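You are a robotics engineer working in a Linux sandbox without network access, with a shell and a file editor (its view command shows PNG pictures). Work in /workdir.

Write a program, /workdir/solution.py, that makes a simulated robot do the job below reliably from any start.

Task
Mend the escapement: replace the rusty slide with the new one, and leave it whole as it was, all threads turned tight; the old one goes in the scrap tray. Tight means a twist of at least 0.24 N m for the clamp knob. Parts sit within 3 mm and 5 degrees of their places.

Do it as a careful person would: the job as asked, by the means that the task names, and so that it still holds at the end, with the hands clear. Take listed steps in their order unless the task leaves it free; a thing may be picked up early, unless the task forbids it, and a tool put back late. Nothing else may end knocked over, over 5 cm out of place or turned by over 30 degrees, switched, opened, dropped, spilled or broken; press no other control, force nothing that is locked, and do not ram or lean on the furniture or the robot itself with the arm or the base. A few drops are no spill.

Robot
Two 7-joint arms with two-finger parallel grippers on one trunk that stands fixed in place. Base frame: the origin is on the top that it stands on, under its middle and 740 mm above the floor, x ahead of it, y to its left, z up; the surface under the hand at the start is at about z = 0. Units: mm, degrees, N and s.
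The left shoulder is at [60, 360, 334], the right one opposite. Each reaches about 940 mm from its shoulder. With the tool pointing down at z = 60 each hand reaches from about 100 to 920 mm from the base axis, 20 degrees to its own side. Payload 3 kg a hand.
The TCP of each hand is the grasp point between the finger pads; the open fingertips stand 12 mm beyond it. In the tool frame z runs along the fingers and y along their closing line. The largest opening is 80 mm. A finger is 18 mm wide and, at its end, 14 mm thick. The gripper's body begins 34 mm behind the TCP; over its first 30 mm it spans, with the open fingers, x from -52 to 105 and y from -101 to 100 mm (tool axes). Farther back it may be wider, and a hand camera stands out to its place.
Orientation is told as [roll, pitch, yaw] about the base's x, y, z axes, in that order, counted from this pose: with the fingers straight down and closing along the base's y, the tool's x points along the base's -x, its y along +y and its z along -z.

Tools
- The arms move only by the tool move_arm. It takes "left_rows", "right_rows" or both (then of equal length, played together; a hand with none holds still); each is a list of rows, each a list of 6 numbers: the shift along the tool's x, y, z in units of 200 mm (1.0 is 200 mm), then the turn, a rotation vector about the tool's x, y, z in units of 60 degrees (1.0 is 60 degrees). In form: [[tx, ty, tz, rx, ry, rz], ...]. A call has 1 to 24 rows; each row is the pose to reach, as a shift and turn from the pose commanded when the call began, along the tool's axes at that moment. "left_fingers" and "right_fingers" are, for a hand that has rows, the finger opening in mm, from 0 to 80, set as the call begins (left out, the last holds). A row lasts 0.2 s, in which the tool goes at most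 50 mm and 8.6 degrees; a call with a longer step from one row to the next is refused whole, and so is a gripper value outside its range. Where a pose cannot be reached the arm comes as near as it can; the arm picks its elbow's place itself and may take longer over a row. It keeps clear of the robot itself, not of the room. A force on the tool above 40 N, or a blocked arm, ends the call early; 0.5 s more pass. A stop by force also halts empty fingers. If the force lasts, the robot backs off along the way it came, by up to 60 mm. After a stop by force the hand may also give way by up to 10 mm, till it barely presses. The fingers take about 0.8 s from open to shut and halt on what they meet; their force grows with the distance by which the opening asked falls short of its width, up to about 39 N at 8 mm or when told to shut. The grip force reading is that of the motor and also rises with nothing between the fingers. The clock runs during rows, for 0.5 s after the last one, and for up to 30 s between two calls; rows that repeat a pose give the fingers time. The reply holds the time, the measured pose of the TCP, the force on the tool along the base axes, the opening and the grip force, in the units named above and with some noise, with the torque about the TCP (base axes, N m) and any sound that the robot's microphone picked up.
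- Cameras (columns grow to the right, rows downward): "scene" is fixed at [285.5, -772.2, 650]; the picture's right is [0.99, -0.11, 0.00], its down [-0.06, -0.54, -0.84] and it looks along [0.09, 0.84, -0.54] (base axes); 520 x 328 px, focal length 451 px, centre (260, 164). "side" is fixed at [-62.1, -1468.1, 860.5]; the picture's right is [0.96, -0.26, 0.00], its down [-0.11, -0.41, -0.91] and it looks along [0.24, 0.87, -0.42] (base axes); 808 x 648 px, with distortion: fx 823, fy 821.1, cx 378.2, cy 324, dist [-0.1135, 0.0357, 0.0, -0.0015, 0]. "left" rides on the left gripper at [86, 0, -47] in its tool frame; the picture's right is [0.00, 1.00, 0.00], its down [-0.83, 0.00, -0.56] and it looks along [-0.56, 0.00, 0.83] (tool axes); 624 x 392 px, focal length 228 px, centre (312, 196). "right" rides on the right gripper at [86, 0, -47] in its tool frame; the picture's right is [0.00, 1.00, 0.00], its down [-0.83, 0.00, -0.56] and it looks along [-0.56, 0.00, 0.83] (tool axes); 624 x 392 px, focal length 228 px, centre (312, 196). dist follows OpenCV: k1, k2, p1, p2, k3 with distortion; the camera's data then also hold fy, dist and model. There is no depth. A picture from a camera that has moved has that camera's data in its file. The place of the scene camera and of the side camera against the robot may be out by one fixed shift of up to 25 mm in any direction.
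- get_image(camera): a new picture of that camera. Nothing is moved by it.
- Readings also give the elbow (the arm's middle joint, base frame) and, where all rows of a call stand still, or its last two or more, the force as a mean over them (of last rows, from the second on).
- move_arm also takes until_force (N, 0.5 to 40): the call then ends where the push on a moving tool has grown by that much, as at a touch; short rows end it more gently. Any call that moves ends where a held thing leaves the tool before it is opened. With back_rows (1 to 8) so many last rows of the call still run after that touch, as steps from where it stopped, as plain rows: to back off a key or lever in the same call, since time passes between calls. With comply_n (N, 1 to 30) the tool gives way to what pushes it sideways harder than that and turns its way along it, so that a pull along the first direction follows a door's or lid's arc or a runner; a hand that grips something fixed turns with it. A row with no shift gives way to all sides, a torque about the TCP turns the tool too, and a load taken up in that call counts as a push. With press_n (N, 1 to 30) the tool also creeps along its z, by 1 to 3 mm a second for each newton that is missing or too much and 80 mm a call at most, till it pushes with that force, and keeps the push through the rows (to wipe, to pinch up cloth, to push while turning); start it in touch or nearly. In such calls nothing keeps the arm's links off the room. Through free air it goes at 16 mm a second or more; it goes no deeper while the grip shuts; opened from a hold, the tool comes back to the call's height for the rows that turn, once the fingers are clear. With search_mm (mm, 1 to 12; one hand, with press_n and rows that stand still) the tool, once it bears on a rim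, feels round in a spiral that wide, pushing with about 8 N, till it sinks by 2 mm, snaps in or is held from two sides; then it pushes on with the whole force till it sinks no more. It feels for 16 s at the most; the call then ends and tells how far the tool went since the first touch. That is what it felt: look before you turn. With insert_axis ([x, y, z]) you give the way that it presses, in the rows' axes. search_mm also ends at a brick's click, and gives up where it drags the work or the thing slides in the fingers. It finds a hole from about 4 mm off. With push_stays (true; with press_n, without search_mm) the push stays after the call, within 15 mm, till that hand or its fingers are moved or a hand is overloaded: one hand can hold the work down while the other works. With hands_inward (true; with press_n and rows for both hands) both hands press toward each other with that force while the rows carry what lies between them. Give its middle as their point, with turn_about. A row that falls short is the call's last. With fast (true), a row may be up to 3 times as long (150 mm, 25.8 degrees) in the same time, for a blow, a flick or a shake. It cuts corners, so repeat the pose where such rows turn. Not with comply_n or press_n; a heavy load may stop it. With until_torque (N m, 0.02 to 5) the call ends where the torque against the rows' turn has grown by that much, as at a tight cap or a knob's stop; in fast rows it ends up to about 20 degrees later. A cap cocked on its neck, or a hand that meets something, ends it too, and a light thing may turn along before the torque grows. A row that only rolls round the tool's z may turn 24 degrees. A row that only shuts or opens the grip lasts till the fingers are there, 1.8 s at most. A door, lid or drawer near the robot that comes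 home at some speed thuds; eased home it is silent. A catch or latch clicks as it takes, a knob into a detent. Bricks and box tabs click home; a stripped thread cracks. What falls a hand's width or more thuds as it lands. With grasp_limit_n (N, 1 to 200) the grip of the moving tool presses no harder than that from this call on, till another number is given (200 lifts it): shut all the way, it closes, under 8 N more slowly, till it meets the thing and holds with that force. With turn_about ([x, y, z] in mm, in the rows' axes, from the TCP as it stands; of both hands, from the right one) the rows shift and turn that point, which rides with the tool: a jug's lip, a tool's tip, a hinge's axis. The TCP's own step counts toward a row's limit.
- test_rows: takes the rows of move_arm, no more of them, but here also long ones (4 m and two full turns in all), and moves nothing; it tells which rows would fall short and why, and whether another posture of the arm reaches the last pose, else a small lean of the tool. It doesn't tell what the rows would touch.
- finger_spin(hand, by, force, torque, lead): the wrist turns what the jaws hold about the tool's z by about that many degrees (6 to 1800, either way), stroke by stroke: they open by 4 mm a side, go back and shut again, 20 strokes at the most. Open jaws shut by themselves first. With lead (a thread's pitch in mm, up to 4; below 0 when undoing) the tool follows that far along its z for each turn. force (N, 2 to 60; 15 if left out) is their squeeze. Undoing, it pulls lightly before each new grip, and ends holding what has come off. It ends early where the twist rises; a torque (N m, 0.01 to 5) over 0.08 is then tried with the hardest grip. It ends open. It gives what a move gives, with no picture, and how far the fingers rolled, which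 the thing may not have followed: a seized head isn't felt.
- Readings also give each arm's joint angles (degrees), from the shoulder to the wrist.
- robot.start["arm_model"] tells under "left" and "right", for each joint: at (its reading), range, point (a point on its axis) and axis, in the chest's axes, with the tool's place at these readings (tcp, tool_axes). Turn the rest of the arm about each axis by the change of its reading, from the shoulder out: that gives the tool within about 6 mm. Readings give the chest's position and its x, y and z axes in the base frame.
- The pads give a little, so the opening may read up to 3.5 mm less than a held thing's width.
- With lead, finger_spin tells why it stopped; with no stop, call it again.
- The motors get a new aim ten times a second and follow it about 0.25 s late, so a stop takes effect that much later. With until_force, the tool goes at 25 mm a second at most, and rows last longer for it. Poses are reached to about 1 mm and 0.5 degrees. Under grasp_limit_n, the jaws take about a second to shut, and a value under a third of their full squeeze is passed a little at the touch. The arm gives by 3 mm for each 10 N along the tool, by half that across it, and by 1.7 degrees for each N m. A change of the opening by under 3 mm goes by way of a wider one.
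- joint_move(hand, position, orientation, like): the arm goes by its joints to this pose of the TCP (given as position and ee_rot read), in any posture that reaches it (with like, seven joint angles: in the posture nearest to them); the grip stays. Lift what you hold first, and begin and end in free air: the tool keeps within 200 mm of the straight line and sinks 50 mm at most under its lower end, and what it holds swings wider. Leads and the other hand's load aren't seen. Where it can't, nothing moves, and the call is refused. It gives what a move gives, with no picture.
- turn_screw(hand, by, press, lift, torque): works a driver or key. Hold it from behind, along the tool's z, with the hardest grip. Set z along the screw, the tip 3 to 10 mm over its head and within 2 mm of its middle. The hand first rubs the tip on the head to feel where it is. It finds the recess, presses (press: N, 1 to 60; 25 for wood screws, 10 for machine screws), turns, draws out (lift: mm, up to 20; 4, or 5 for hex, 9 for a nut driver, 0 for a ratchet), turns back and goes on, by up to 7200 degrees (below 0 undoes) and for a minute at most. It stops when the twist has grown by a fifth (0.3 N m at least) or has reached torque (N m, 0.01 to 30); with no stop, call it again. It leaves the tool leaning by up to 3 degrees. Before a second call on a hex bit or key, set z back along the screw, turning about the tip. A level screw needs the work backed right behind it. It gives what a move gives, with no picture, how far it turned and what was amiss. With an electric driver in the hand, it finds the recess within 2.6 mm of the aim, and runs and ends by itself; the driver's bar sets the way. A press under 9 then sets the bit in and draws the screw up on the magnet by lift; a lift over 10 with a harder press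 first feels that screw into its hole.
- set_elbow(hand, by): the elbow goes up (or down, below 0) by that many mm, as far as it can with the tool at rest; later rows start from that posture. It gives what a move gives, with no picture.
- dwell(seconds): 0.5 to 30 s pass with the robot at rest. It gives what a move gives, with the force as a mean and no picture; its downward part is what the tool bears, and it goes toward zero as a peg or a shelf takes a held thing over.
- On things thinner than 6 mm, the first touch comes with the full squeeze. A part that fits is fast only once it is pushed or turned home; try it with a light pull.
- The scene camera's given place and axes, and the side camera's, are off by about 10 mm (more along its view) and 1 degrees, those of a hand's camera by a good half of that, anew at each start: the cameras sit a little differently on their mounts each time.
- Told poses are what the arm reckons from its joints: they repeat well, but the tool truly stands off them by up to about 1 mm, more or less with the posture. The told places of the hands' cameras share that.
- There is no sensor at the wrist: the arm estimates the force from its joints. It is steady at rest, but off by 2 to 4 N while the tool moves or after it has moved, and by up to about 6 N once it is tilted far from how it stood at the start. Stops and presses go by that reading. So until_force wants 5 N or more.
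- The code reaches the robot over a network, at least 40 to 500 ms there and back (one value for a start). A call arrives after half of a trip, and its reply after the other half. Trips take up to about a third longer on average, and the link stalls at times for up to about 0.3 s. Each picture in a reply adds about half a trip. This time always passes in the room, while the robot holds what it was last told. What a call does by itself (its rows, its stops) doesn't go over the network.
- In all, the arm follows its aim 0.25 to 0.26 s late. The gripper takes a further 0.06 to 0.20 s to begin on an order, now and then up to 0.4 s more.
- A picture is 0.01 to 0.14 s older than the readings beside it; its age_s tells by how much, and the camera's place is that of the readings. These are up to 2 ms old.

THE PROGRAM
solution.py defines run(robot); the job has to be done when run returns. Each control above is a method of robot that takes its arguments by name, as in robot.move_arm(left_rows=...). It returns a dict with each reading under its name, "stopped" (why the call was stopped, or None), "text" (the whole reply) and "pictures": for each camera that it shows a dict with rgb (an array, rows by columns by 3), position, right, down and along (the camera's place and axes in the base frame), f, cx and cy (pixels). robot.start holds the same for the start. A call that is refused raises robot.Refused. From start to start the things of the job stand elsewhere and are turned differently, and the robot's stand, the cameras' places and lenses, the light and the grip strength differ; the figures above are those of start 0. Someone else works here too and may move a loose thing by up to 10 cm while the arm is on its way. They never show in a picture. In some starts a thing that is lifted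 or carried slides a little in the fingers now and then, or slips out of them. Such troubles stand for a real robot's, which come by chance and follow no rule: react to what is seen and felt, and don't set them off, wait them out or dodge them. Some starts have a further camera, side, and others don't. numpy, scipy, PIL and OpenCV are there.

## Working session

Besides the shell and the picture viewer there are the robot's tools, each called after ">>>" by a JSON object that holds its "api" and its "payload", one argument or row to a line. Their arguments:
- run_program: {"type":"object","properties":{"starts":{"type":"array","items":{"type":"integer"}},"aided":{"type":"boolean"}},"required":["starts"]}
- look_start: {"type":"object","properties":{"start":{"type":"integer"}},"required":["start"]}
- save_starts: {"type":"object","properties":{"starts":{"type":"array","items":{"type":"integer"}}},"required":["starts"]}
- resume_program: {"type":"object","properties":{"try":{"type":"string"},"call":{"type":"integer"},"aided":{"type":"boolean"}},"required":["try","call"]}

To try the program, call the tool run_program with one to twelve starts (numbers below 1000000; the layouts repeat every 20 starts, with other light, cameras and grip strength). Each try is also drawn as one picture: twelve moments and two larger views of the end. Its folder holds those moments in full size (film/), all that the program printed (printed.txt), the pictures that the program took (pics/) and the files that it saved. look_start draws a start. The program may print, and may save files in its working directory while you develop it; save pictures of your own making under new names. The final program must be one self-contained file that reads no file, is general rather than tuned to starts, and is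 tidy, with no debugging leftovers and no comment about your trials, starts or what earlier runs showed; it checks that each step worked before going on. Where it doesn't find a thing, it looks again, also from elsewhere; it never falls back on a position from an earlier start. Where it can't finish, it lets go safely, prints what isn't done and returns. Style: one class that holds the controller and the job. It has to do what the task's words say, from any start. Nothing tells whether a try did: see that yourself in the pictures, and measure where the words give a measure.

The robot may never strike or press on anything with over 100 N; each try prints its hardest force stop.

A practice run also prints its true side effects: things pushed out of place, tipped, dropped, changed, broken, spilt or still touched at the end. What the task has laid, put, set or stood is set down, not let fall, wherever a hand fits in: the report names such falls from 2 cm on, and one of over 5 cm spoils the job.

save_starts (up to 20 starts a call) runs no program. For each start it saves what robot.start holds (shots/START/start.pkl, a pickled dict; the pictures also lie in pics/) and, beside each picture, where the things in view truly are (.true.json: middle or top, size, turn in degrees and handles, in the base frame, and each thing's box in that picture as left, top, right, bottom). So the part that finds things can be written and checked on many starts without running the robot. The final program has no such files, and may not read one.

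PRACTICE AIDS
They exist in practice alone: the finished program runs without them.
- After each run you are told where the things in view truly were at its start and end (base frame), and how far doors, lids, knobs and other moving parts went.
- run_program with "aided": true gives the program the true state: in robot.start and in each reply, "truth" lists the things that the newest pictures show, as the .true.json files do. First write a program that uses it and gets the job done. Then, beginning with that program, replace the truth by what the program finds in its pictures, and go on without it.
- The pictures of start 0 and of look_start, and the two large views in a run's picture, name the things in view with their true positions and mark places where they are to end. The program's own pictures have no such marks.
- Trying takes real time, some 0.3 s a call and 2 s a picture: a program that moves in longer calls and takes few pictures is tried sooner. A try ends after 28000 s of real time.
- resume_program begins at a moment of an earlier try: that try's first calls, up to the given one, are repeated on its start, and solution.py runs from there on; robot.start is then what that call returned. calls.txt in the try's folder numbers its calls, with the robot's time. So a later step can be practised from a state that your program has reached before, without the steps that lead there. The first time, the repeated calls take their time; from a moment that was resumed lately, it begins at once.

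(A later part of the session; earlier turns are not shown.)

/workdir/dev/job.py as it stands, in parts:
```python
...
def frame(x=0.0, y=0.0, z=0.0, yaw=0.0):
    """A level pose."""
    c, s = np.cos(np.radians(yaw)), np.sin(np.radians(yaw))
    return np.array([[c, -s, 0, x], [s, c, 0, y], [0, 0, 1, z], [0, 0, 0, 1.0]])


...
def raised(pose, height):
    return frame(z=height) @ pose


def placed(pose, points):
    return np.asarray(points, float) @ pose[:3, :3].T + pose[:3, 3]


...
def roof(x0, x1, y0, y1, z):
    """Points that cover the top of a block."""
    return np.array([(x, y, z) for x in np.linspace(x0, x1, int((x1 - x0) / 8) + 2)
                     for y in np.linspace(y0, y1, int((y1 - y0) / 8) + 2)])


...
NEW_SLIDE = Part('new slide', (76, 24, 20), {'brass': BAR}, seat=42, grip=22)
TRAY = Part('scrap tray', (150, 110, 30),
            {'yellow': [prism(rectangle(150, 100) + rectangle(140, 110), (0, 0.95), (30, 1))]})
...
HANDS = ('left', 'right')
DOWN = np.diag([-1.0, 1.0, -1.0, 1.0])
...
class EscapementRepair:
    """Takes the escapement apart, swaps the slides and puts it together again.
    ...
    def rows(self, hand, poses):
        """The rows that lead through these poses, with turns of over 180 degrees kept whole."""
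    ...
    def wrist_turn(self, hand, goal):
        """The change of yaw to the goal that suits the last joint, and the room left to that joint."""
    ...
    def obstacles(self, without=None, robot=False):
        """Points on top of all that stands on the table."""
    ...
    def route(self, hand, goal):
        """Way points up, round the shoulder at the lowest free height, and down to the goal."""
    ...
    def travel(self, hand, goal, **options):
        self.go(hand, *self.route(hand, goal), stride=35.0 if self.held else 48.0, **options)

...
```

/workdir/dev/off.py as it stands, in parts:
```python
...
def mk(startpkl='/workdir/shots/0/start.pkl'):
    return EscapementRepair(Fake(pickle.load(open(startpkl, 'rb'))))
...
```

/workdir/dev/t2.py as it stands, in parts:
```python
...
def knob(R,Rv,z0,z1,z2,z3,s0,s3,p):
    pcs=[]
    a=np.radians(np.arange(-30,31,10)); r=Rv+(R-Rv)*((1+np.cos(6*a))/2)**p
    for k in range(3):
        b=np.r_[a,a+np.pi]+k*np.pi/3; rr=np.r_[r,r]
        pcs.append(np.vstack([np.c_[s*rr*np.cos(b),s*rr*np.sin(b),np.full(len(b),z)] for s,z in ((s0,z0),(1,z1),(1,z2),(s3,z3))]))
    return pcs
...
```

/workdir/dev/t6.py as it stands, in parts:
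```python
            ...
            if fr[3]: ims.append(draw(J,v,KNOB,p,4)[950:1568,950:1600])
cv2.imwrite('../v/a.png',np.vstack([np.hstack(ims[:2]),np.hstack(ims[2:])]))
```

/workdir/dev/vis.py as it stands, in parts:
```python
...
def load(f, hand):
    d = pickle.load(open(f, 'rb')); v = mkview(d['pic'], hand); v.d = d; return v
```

View /workdir/v/a.png

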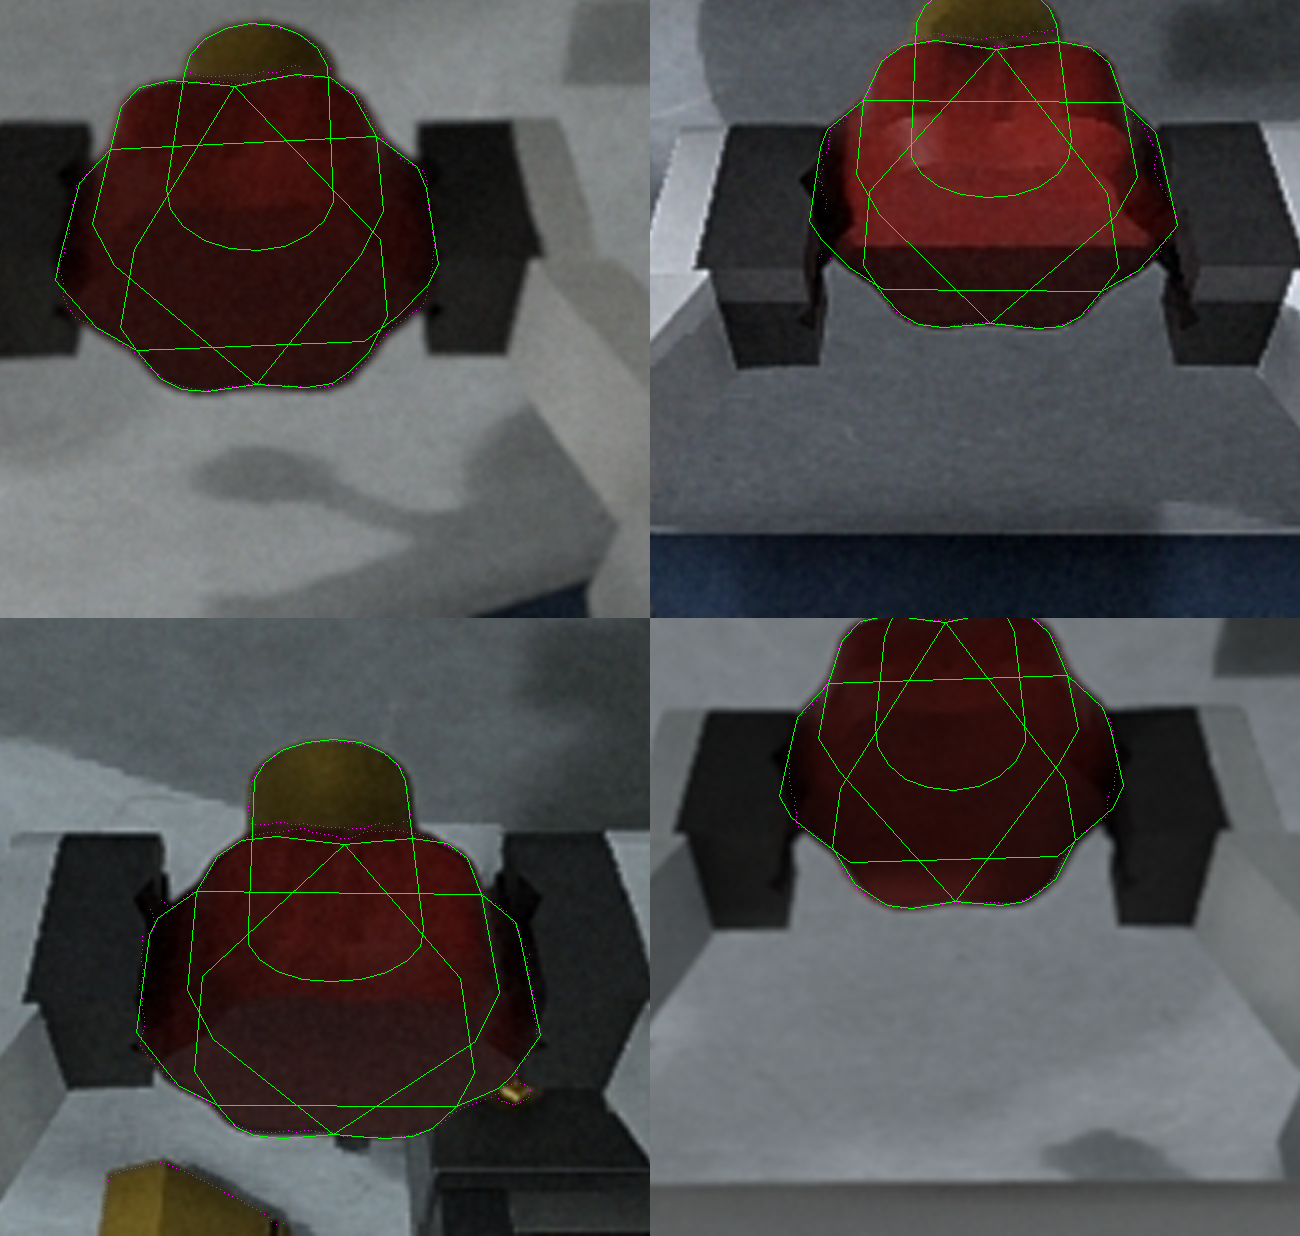

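```bash
cd /workdir && for s in 1 9; do echo == $s; grep -v -e truth -e ' fit ' runs/013_start$s/log.txt | grep '#1[012][0-9] ' | tail -22 | head -16 | sed 's/grasp_limit_n/gl/; s/left_fingers/f/; s/ j \[.*\] / /; s/stopped in row/r/' | cut -c1-170; done; grep -e 'hold <' runs/013_start0/log.txt
```

```text
== 1
  197    #107 L 1 {'gl': 200.0, 'f': 58.0} [287.7, -118.8, 101.0] [0.1, 0.2, -28.8] F [-0.1, -0.9, 0.9] Tz 0.19 op 57.9 0.1  
  199   #108 L 8  [290.0, -120.4, 101.4] [0.0, -0.1, 150.4] F [-0.4, -0.9, 0.5] Tz 0.01 op 57.9 0.1  
  200   #109 L 2  [291.4, -120.7, 101.7] [0.0, -0.1, 151.4] F [-1.4, -0.7, 0.3] Tz -0.12 op 57.9 0.0  
  201    #110 L 1 {'gl': 200.0, 'f': 0.0} [291.5, -120.6, 101.7] [0.0, -0.1, 151.4] F [-1.2, -0.6, 0.1] Tz -0.07 op 34.9 38.1  
  204   #111 L 8  [288.9, -119.4, 102.3] [-0.1, 0.0, -28.3] F [-9.1, 5.4, 1.7] Tz 0.06 op 34.9 38.3  
  205     #112 L 5 {'until_force': 8} [288.9, -119.4, 102.3] [-0.1, 0.0, -28.1] F [-1.0, -0.6, 0.8] Tz 0.0 op 34.9 38.0 STOP r 3 (left hand): the force on the tool change
  206    #113 L 1  [288.9, -119.4, 102.3] [-0.1, 0.1, -28.8] F [-3.4, 2.5, 1.6] Tz 0.02 op 34.9 38.1  
  207    #114 L 1 {'gl': 200.0, 'f': 58.0} [290.0, -120.2, 102.3] [-0.1, 0.1, -28.8] F [-0.7, -0.8, 0.2] Tz 0.03 op 57.9 0.0  
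  210   #115 L 8  [290.4, -120.4, 102.7] [0.1, 0.1, 150.7] F [-1.1, -0.3, 1.1] Tz 0.04 op 57.9 0.0  
  211   #116 L 2  [290.5, -120.3, 102.5] [0.0, 0.0, 151.2] F [-0.5, 0.4, 1.2] Tz 0.08 op 57.9 0.0  
  212    #117 L 1 {'gl': 200.0, 'f': 0.0} [290.7, -120.3, 101.6] [0.0, 0.0, 151.2] F [-1.0, -0.5, 1.1] Tz 0.04 op 34.9 37.6  
  215   #118 L 8  [290.1, -120.0, 102.2] [0.3, 0.3, -28.1] F [-3.5, 2.2, -0.4] Tz 0.06 op 34.9 37.9  
  216     #119 L 4 {'until_force': 8} [291.1, -120.2, 116.7] [0.2, 0.1, -28.6] F [-1.1, -0.3, 0.5] Tz 0.04 op 34.9 37.9  
  216     #120 test left every row is in reach
  222      #121 L 17  [449.7, -240.1, 67.1] [-0.1, -0.2, 0.5] F [-1.3, -0.5, 0.7] Tz 0.2 op 34.6 37.4  
  224     #123 L 3  [448.9, -240.1, 39.2] [0.2, 0.2, 1.0] F [-1.6, -0.6, 0.7] Tz 0.17 op 34.6 37.7  
== 9
  202    #106 L 1 {'gl': 200.0, 'f': 58.0} [292.4, 28.8, 102.7] [0.1, -0.4, -28.3] F [0.2, 0.9, 1.4] Tz 0.11 op 57.8 0.1  
  204   #107 L 8  [290.0, 29.1, 102.7] [0.1, 0.2, 151.3] F [2.0, 0.9, 1.3] Tz 0.1 op 57.8 0.0  
  206   #108 L 2  [288.9, 30.4, 102.8] [0.1, 0.2, 151.6] F [2.3, 0.6, 1.7] Tz 0.12 op 57.8 0.1  
  207    #109 L 1 {'gl': 200.0, 'f': 0.0} [289.0, 30.7, 102.7] [0.0, 0.1, 152.1] F [2.7, 1.3, 1.3] Tz 0.1 op 34.8 31.1  
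  210   #110 L 8  [291.6, 29.0, 103.3] [0.0, -0.3, -28.0] F [7.6, -1.9, 1.4] Tz -0.02 op 34.8 30.9  
  211     #111 L 4 {'until_force': 8} [291.6, 29.1, 103.3] [0.0, -0.4, -27.6] F [3.8, -2.8, 0.7] Tz -0.04 op 34.8 30.7 STOP r 2 (left hand): the force on the tool changed
  212    #112 L 1  [291.5, 29.1, 103.3] [0.0, -0.3, -28.0] F [14.3, -8.0, -1.0] Tz 0.0 op 34.8 31.1  
  214    #113 L 1 {'gl': 200.0, 'f': 58.0} [291.6, 29.0, 103.2] [0.0, -0.2, -27.8] F [0.9, 0.8, 1.0] Tz 0.0 op 57.8 0.2  
  216   #114 L 8  [287.2, 31.1, 103.2] [-0.1, -0.2, 150.8] F [1.1, 1.0, 1.5] Tz 0.12 op 57.8 0.0  
  218   #115 L 2  [288.4, 31.1, 103.2] [-0.1, -0.2, 151.9] F [1.3, 0.3, 0.4] Tz 0.13 op 57.8 0.1  
  219    #116 L 1 {'gl': 200.0, 'f': 0.0} [288.3, 31.1, 103.2] [-0.1, -0.2, 151.8] F [1.2, 0.5, 0.3] Tz 0.14 op 34.8 31.0  
  222   #117 L 8  [290.3, 29.8, 104.9] [0.0, 0.2, -27.8] F [7.0, -2.9, 1.4] Tz 0.02 op 34.8 31.4  
  223     #118 L 4 {'until_force': 8} [288.2, 31.3, 117.6] [0.0, 0.4, -28.3] F [1.5, -0.1, 0.0] Tz 0.07 op 34.8 30.5  
  223     #119 test left every row is in reach
  229      #120 L 17  [298.9, -180.1, 67.1] [-0.4, 0.1, -44.6] F [1.1, -1.2, 0.1] Tz 0.05 op 34.8 31.0  
  231     #122 L 3  [299.9, -180.5, 38.3] [-0.1, 10.2, -46.4] F [2.0, 0.2, 0.6] Tz 0.08 op 34.8 30.9  
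  206     < hold <2.4 -0.6 -23.9|0.1 -5.6 5.5>
  227     < hold <-0.2 -0.3 -13.9|0.0 -0.4 0.3>
  262    < hold <1.5 0.1 -21.6|-0.0 0.4 -179.9>
  300      < hold <-1.6 -0.4 -21.1|-1.1 -0.1 -89.9>
```

```bash
cd /workdir/dev && cat >> off.py <<'E'
def truth(s):
    import json,glob
    T={}
    for f in glob.glob(f'/workdir/shots/{s%20}/pics/*.true.json'):
        d=json.load(open(f))
        for t in (d if isinstance(d,list) else d['things']): T[t['name']]=t
    return T
def world(s):
    J=mk(f'/workdir/shots/{s}/start.pkl'); T=truth(s)
    K=frame(*T['cover plate']['centre'][:2],0,-90); J.seat={'right':K,'left':K}
    for p in (TRAY,NEW_SLIDE):
        if p.name in T: J.places[p]=frame(*T[p.name]['centre'][:2],0,T[p.name]['yaw'])
    L=T['leaflet']; F=frame(*L['centre'][:2],0,L['yaw']+90)
    tent=roof(-100,104,-218,222,0); tent[:,2]=np.minimum((tent[:,0]+104)*1.75,270); J.leaflet=placed(F,tent)
    return J
E
cat > t7.py <<'E'
from off import *
ims=[]
for s in range(20):
    J=world(s); im=np.full((500,400,3),255,np.uint8)
    def px(p): return (int(p[0]/2),int(250-p[1]/2))
    for p in J.obstacles(robot=True): cv2.circle(im,px(p),2,(0,int(min(255,p[2])),int(min(255,60+p[2]))),-1)
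    for h in HANDS:
        for r in (295,820): cv2.circle(im,px(J.shoulder[h]),r//2,(255,0,0) if h=='left' else (0,180,0),1)
    cv2.putText(im,str(s),(330,490),0,1,(0,0,0),2)
    ims.append(im)
cv2.imwrite('../v/a.png',np.vstack([np.hstack(ims[i:i+5]) for i in range(0,20,5)]))
E
python3 t7.py
```

```text
Traceback (most recent call last):
  File "/workdir/dev/t7.py", line 4, in <module>
    J=world(s); im=np.full((500,400,3),255,np.uint8)
  File "/workdir/dev/off.py", line 40, in world
    if p.name in T: J.places[p]=frame(*T[p.name]['centre'][:2],0,T[p.name]['yaw'])
                                       ~~~~~~~~~^^^^^^^^^^
KeyError: 'centre'
```

View /workdir/v/a.png

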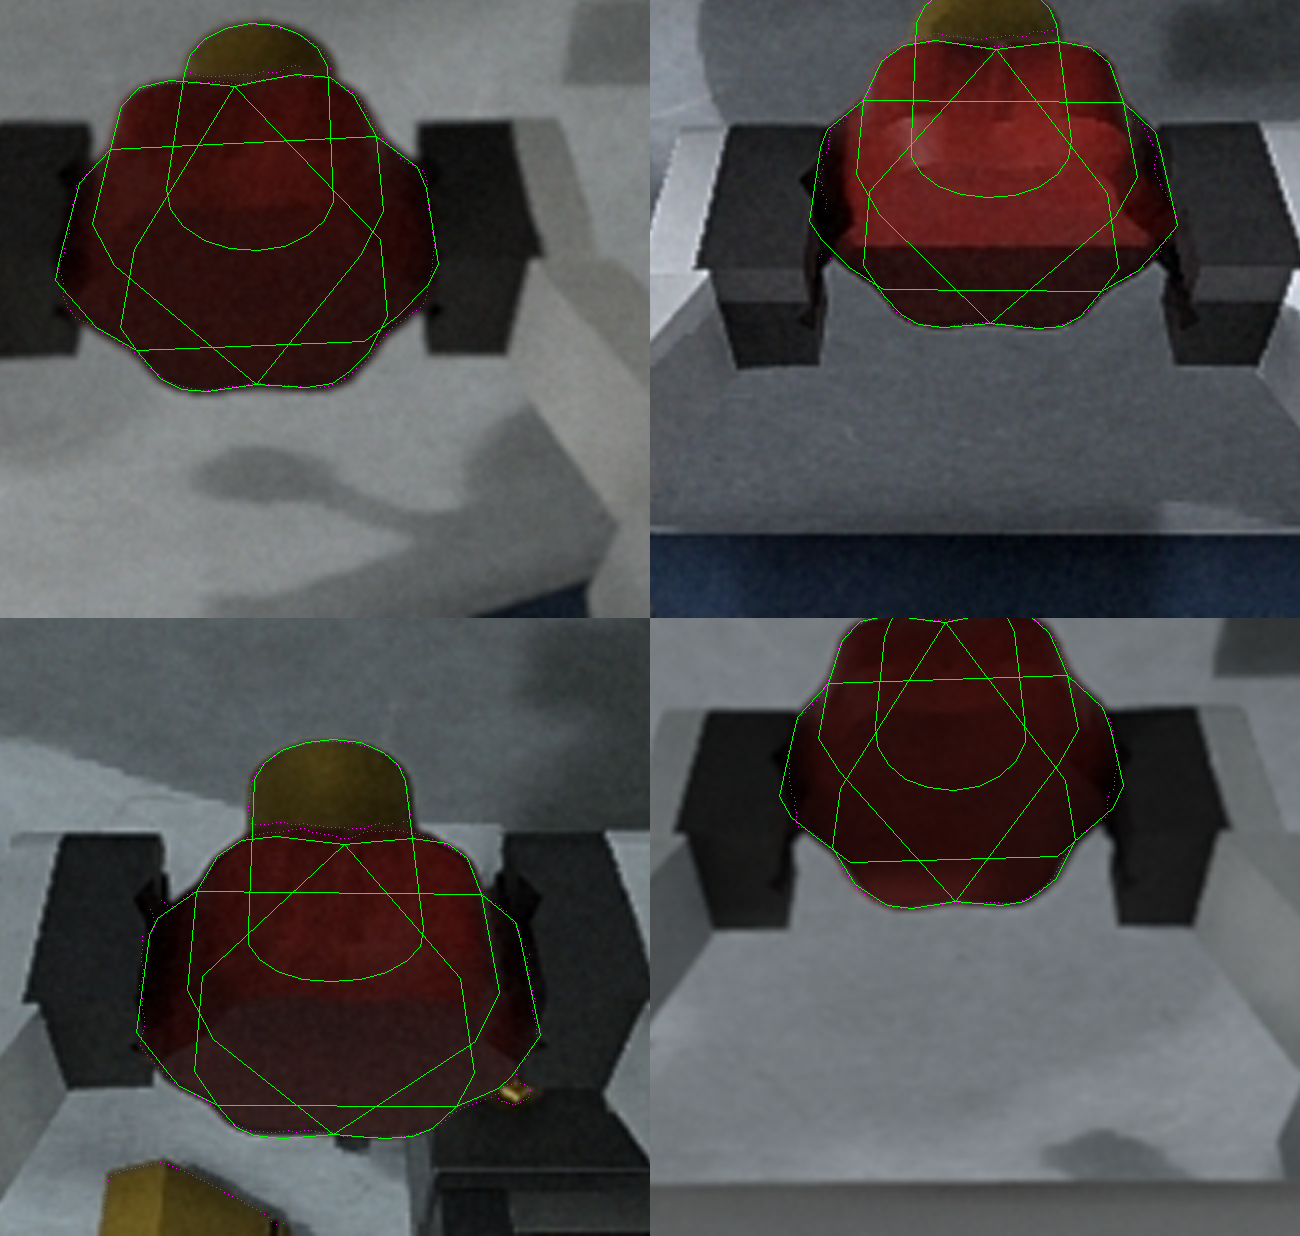

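```bash
cd /workdir/dev && sed -i "s/else d\['things'\]): T\[t\['name'\]\]=t/else d['things']):\n            if 'centre' in t: T[t['name']]=t/" off.py && python3 t7.py && echo ok
```

```text
ok
```

View /workdir/v/a.png

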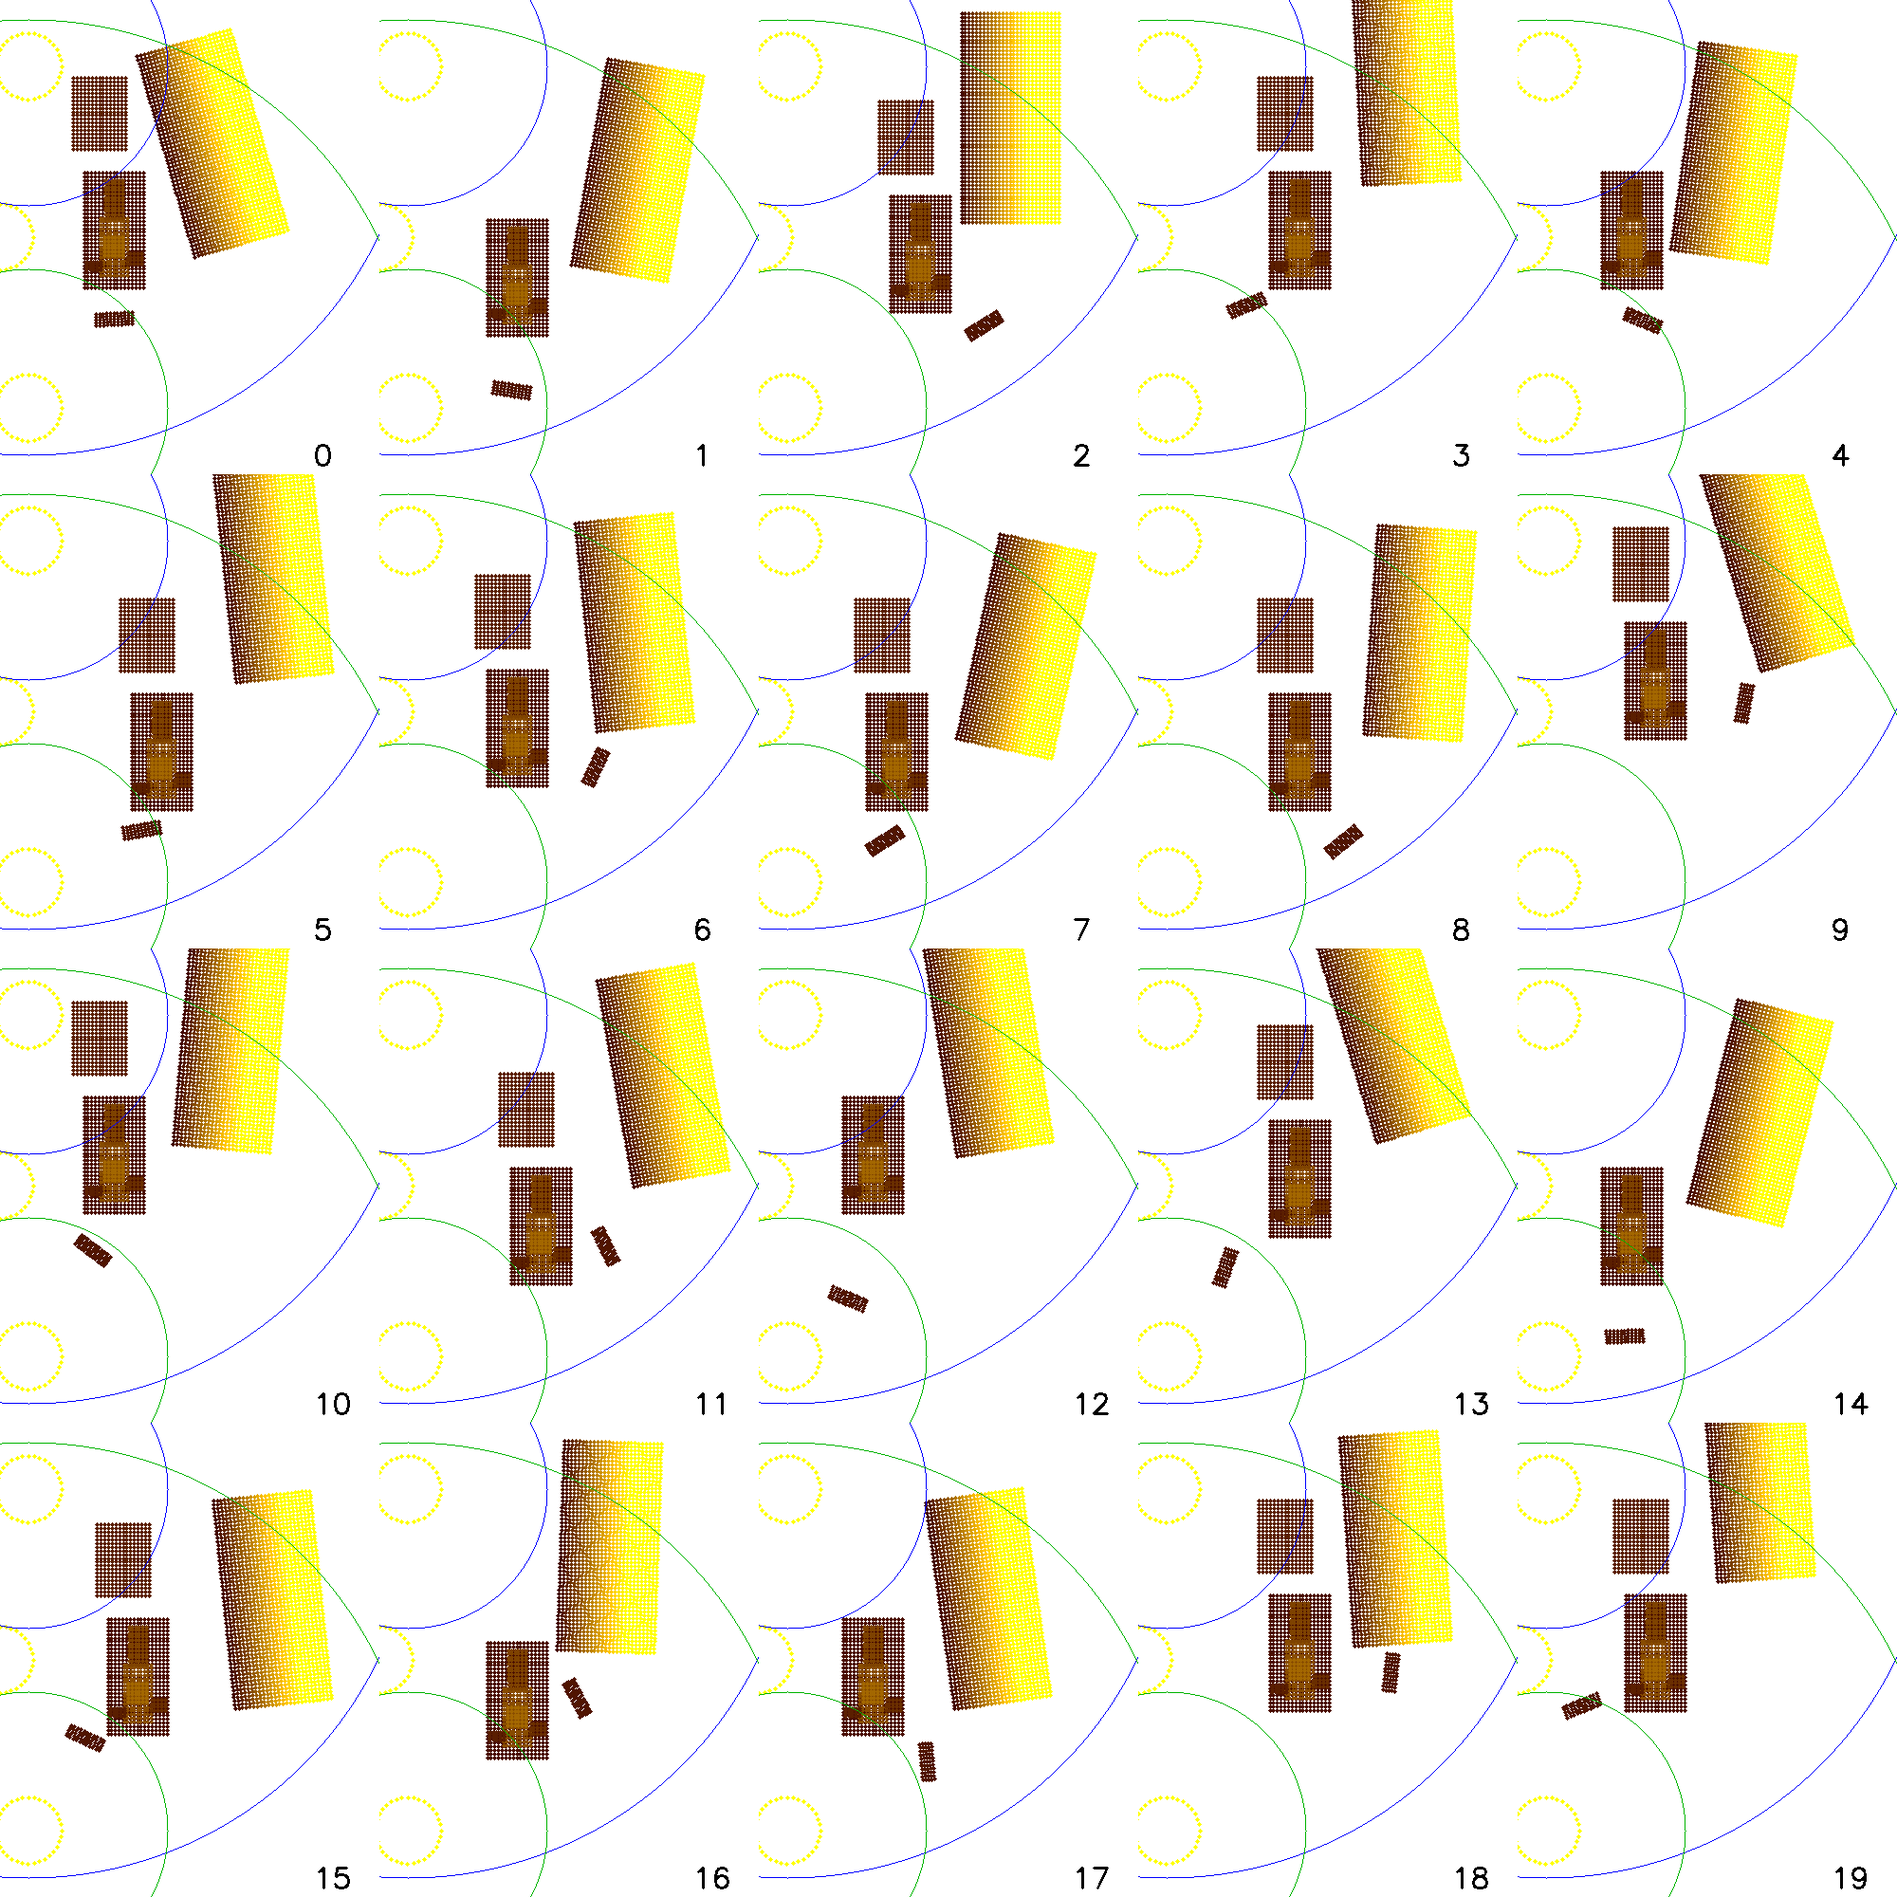

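```bash
cd /workdir
cat dev/job.py > solution.py && cat >> solution.py <<'E'

def run(robot):
    J=EscapementRepair(robot)
    J.seat={'left':frame(240,-20,0,-90)}
    P=[(241,-173),(280,-320),(230,-143),(265,-175),(300,-250),(265,-273),(195,-137),(190,-238),(185,-172),(228,-317),(180,-165),(137,-96),(450,-240),(480,-280),(400,-330)]
    J.travel('left',frame(300,-50,140,-90)@DOWN)
    for home in (frame(430,-520,380),frame(450,-370,480),frame(420,-300,520)):
        J.travel('right',home@DOWN)
        print('home',home[:3,3],np.round(J.state['right_joint angles']))
        for x,y in P:
            o=''
            for yaw in range(0,360,45):
                g=frame(x,y,22,yaw)@DOWN
                if J.wrist_turn('left',g)[1]<3: o+='w'; continue
                r=J.route('left',raised(g,85))
                t=robot.test_rows(left_rows=J.rows('left',(r[1:]+[raised(g,40),g])[-24:]))['text']
                o+='+' if 'fall short' not in t else 'b' if 'body' in t else 'o' if 'other' in t.split(';')[0] else '-'
            print((x,y),o,end=' | ')
        print()
E
```

```text
(no output)
```

>>> {"api": "run_program", "payload": {
  "starts": [0]
}}

```text
start 0: the program ran to its end; ended at 66 s after 322 calls; force stops 0; side effects: none; picture: runs/014_start0/film.png
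truly, at the start (base frame, mm): new slide middle [241.0, -173.0, 10.0], turned 3.0 degrees; cover plate middle [240.0, -20.0, 68.0], turned -90.0 degrees; clamp knob middle [240.0, -20.0, 87.0], turned -90.0 degrees; scrap tray top [210.0, 260.0, 4.0], turned -90.0 degrees; leaflet middle [447.0, 195.0, 133.0], turned -74.0 degrees; scrap tray middle [210.0, 260.0, 15.0], turned -90.0 degrees
truly, at the end (base frame, mm): new slide middle [241.0, -173.0, 10.0], turned 3.0 degrees; cover plate middle [240.0, -20.0, 68.0], turned -90.0 degrees; clamp knob middle [240.0, -20.0, 87.0], turned -90.0 degrees; leaflet middle [447.0, 195.0, 133.0], turned -74.0 degrees; scrap tray middle [210.0, 260.0, 15.0], turned -90.0 degrees
home [ 430. -520.  380.] [-11. -28. -11. 139.  -6.  69. -19.]
(241, -173) +w++++++ | (280, -320) +w++++++ | (230, -143) +w++++++ | (265, -175) +w++++++ | (300, -250) +w++++++ | (265, -273) +w++++++ | (195, -137) +w++++++ | (190, -238) +wbb+++b | (185, -172) +w++++++ | (228, -317) owbb++bb | (180, -165) +w++++++ | (137, -96) +w++++++ | (450, -240) ++w+++++ | (480, -280) ++w+++++ | (400, -330) ++++++++ | 
home [ 450. -370.  480.] [ -4. -30.   2. 127.   1.  84.  -3.]
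(241, -173) +w++++++ | (280, -320) +w++++++ | (230, -143) +w++++++ | (265, -175) +w++++++ | (300, -250) +w++++++ | (265, -273) +w++++++ | (195, -137) +w++++++ | (190, -238) +wbb+++b | (185, -172) +w++++++ | (228, -317) owbb++bb | (180, -165) +w++++++ | (137, -96) +w++++++ | (450, -240) ++w+++++ | (480, -280) ++w+++++ | (400, -330) ++++++++ | 
home [ 420. -300.  520.] [ -2. -34.   8. 123.   4.  90.   5.]
(241, -173) +w++++++ | (280, -320) +w++++++ | (230, -143) +w++++++ | (265, -175) +w++++++ | (300, -250) +w++++++ | (265, -273) +w++++++ | (195, -137) +w++++++ | (190, -238) +wbb+++b | (185, -172) +w++++++ | (228, -317) owbb++bb | (180, -165) +w++++++ | (137, -96) +w++++++ | (450, -240) ++w+++++ | (480, -280) ++w+++++ | (400, -330) ++++++++ |
```

```bash
cd /workdir && ls runs/; ls runs/013_start0/film | head -20; ls runs/00[4-9]*/pics | head -60 | tr '\n' ' '
```

```text
002_start0
003_start0
004_start0
005_start0
006_start0
007_start0
008_start0
009_start0
010_start0
011_start0
012_start14
012_start21
012_start22
012_start29
012_start32
012_start36
012_start38
012_start39
013_start0
013_start1
013_start2
013_start9
014_start0
00_0s.png
01_19s.png
02_43s.png
03_63s.png
04_81s.png
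05_104s.png
06_124s.png
07_154s.png
08_183s.png
09_218s.png
10_274s.png
11_307s.png
runs/004_start0/pics: 020_right.json 020_right.png 024_right.json 024_right.png 025_right.json 025_right.png  runs/005_start0/pics: 028_right.json 028_right.png 035_right.json 035_right.png 036_scene.json 036_scene.png 037_side.json 037_side.png  runs/006_start0/pics: 041_right.json 041_right.png 044_right.json 044_right.png 048_right.json 048_right.png 050_right.json 050_right.png 053_right.json 053_right.png 055_right.json 055_right.png 059_right.json 059_right.png 064_right.json 064_right.png 068_right.json 068_right.png 070_right.json 070_right.png 073_right.json 073_right.png 077_right.json 077_right.png 079_scene.json 079_scene.png  runs/007_start0/pics: 081_scene.json 081_scene.png 084_right.json 084_right.png 087_right.json 087_right.png 089_right.json 089_right.png 094_right.json 094_right.png 096_scene.json 096_scene.png 099_right.json 
```

```bash
cd /workdir && python3 dev/mont.py v/a.png 2 3 170,150,470,392 0 runs/006_start0/pics/048_right.png runs/006_start0/pics/050_right.png runs/006_start0/pics/064_right.png runs/006_start0/pics/068_right.png; cat dev/mont.py | head -20
```

```text
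import sys, cv2, numpy as np
# usage: mont.py out cols scale [crop x0,y0,x1,y1|-] [rot] files...
out, cols, sc, crop, rot = sys.argv[1], int(sys.argv[2]), float(sys.argv[3]), sys.argv[4], int(sys.argv[5])
ims = []
for f in sys.argv[6:]:
    im = cv2.imread(f)
    if crop != '-':
        x0, y0, x1, y1 = map(int, crop.split(',')); im = im[y0:y1, x0:x1]
    if rot: im = im[::-1, ::-1]
    im = cv2.resize(im, None, fx=sc, fy=sc, interpolation=cv2.INTER_CUBIC)
    cv2.putText(im, '/'.join(f.split('/')[-2:]), (3, 14), 0, 0.45, (0, 255, 255), 1)
    ims.append(im)
h = max(i.shape[0] for i in ims); w = max(i.shape[1] for i in ims)
rows = (len(ims)+cols-1)//cols
M = np.zeros((h*rows, w*cols, 3), np.uint8)
for k, i in enumerate(ims):
    M[k//cols*h:k//cols*h+i.shape[0], k%cols*w:k%cols*w+i.shape[1]] = i
cv2.imwrite(out, M)
```

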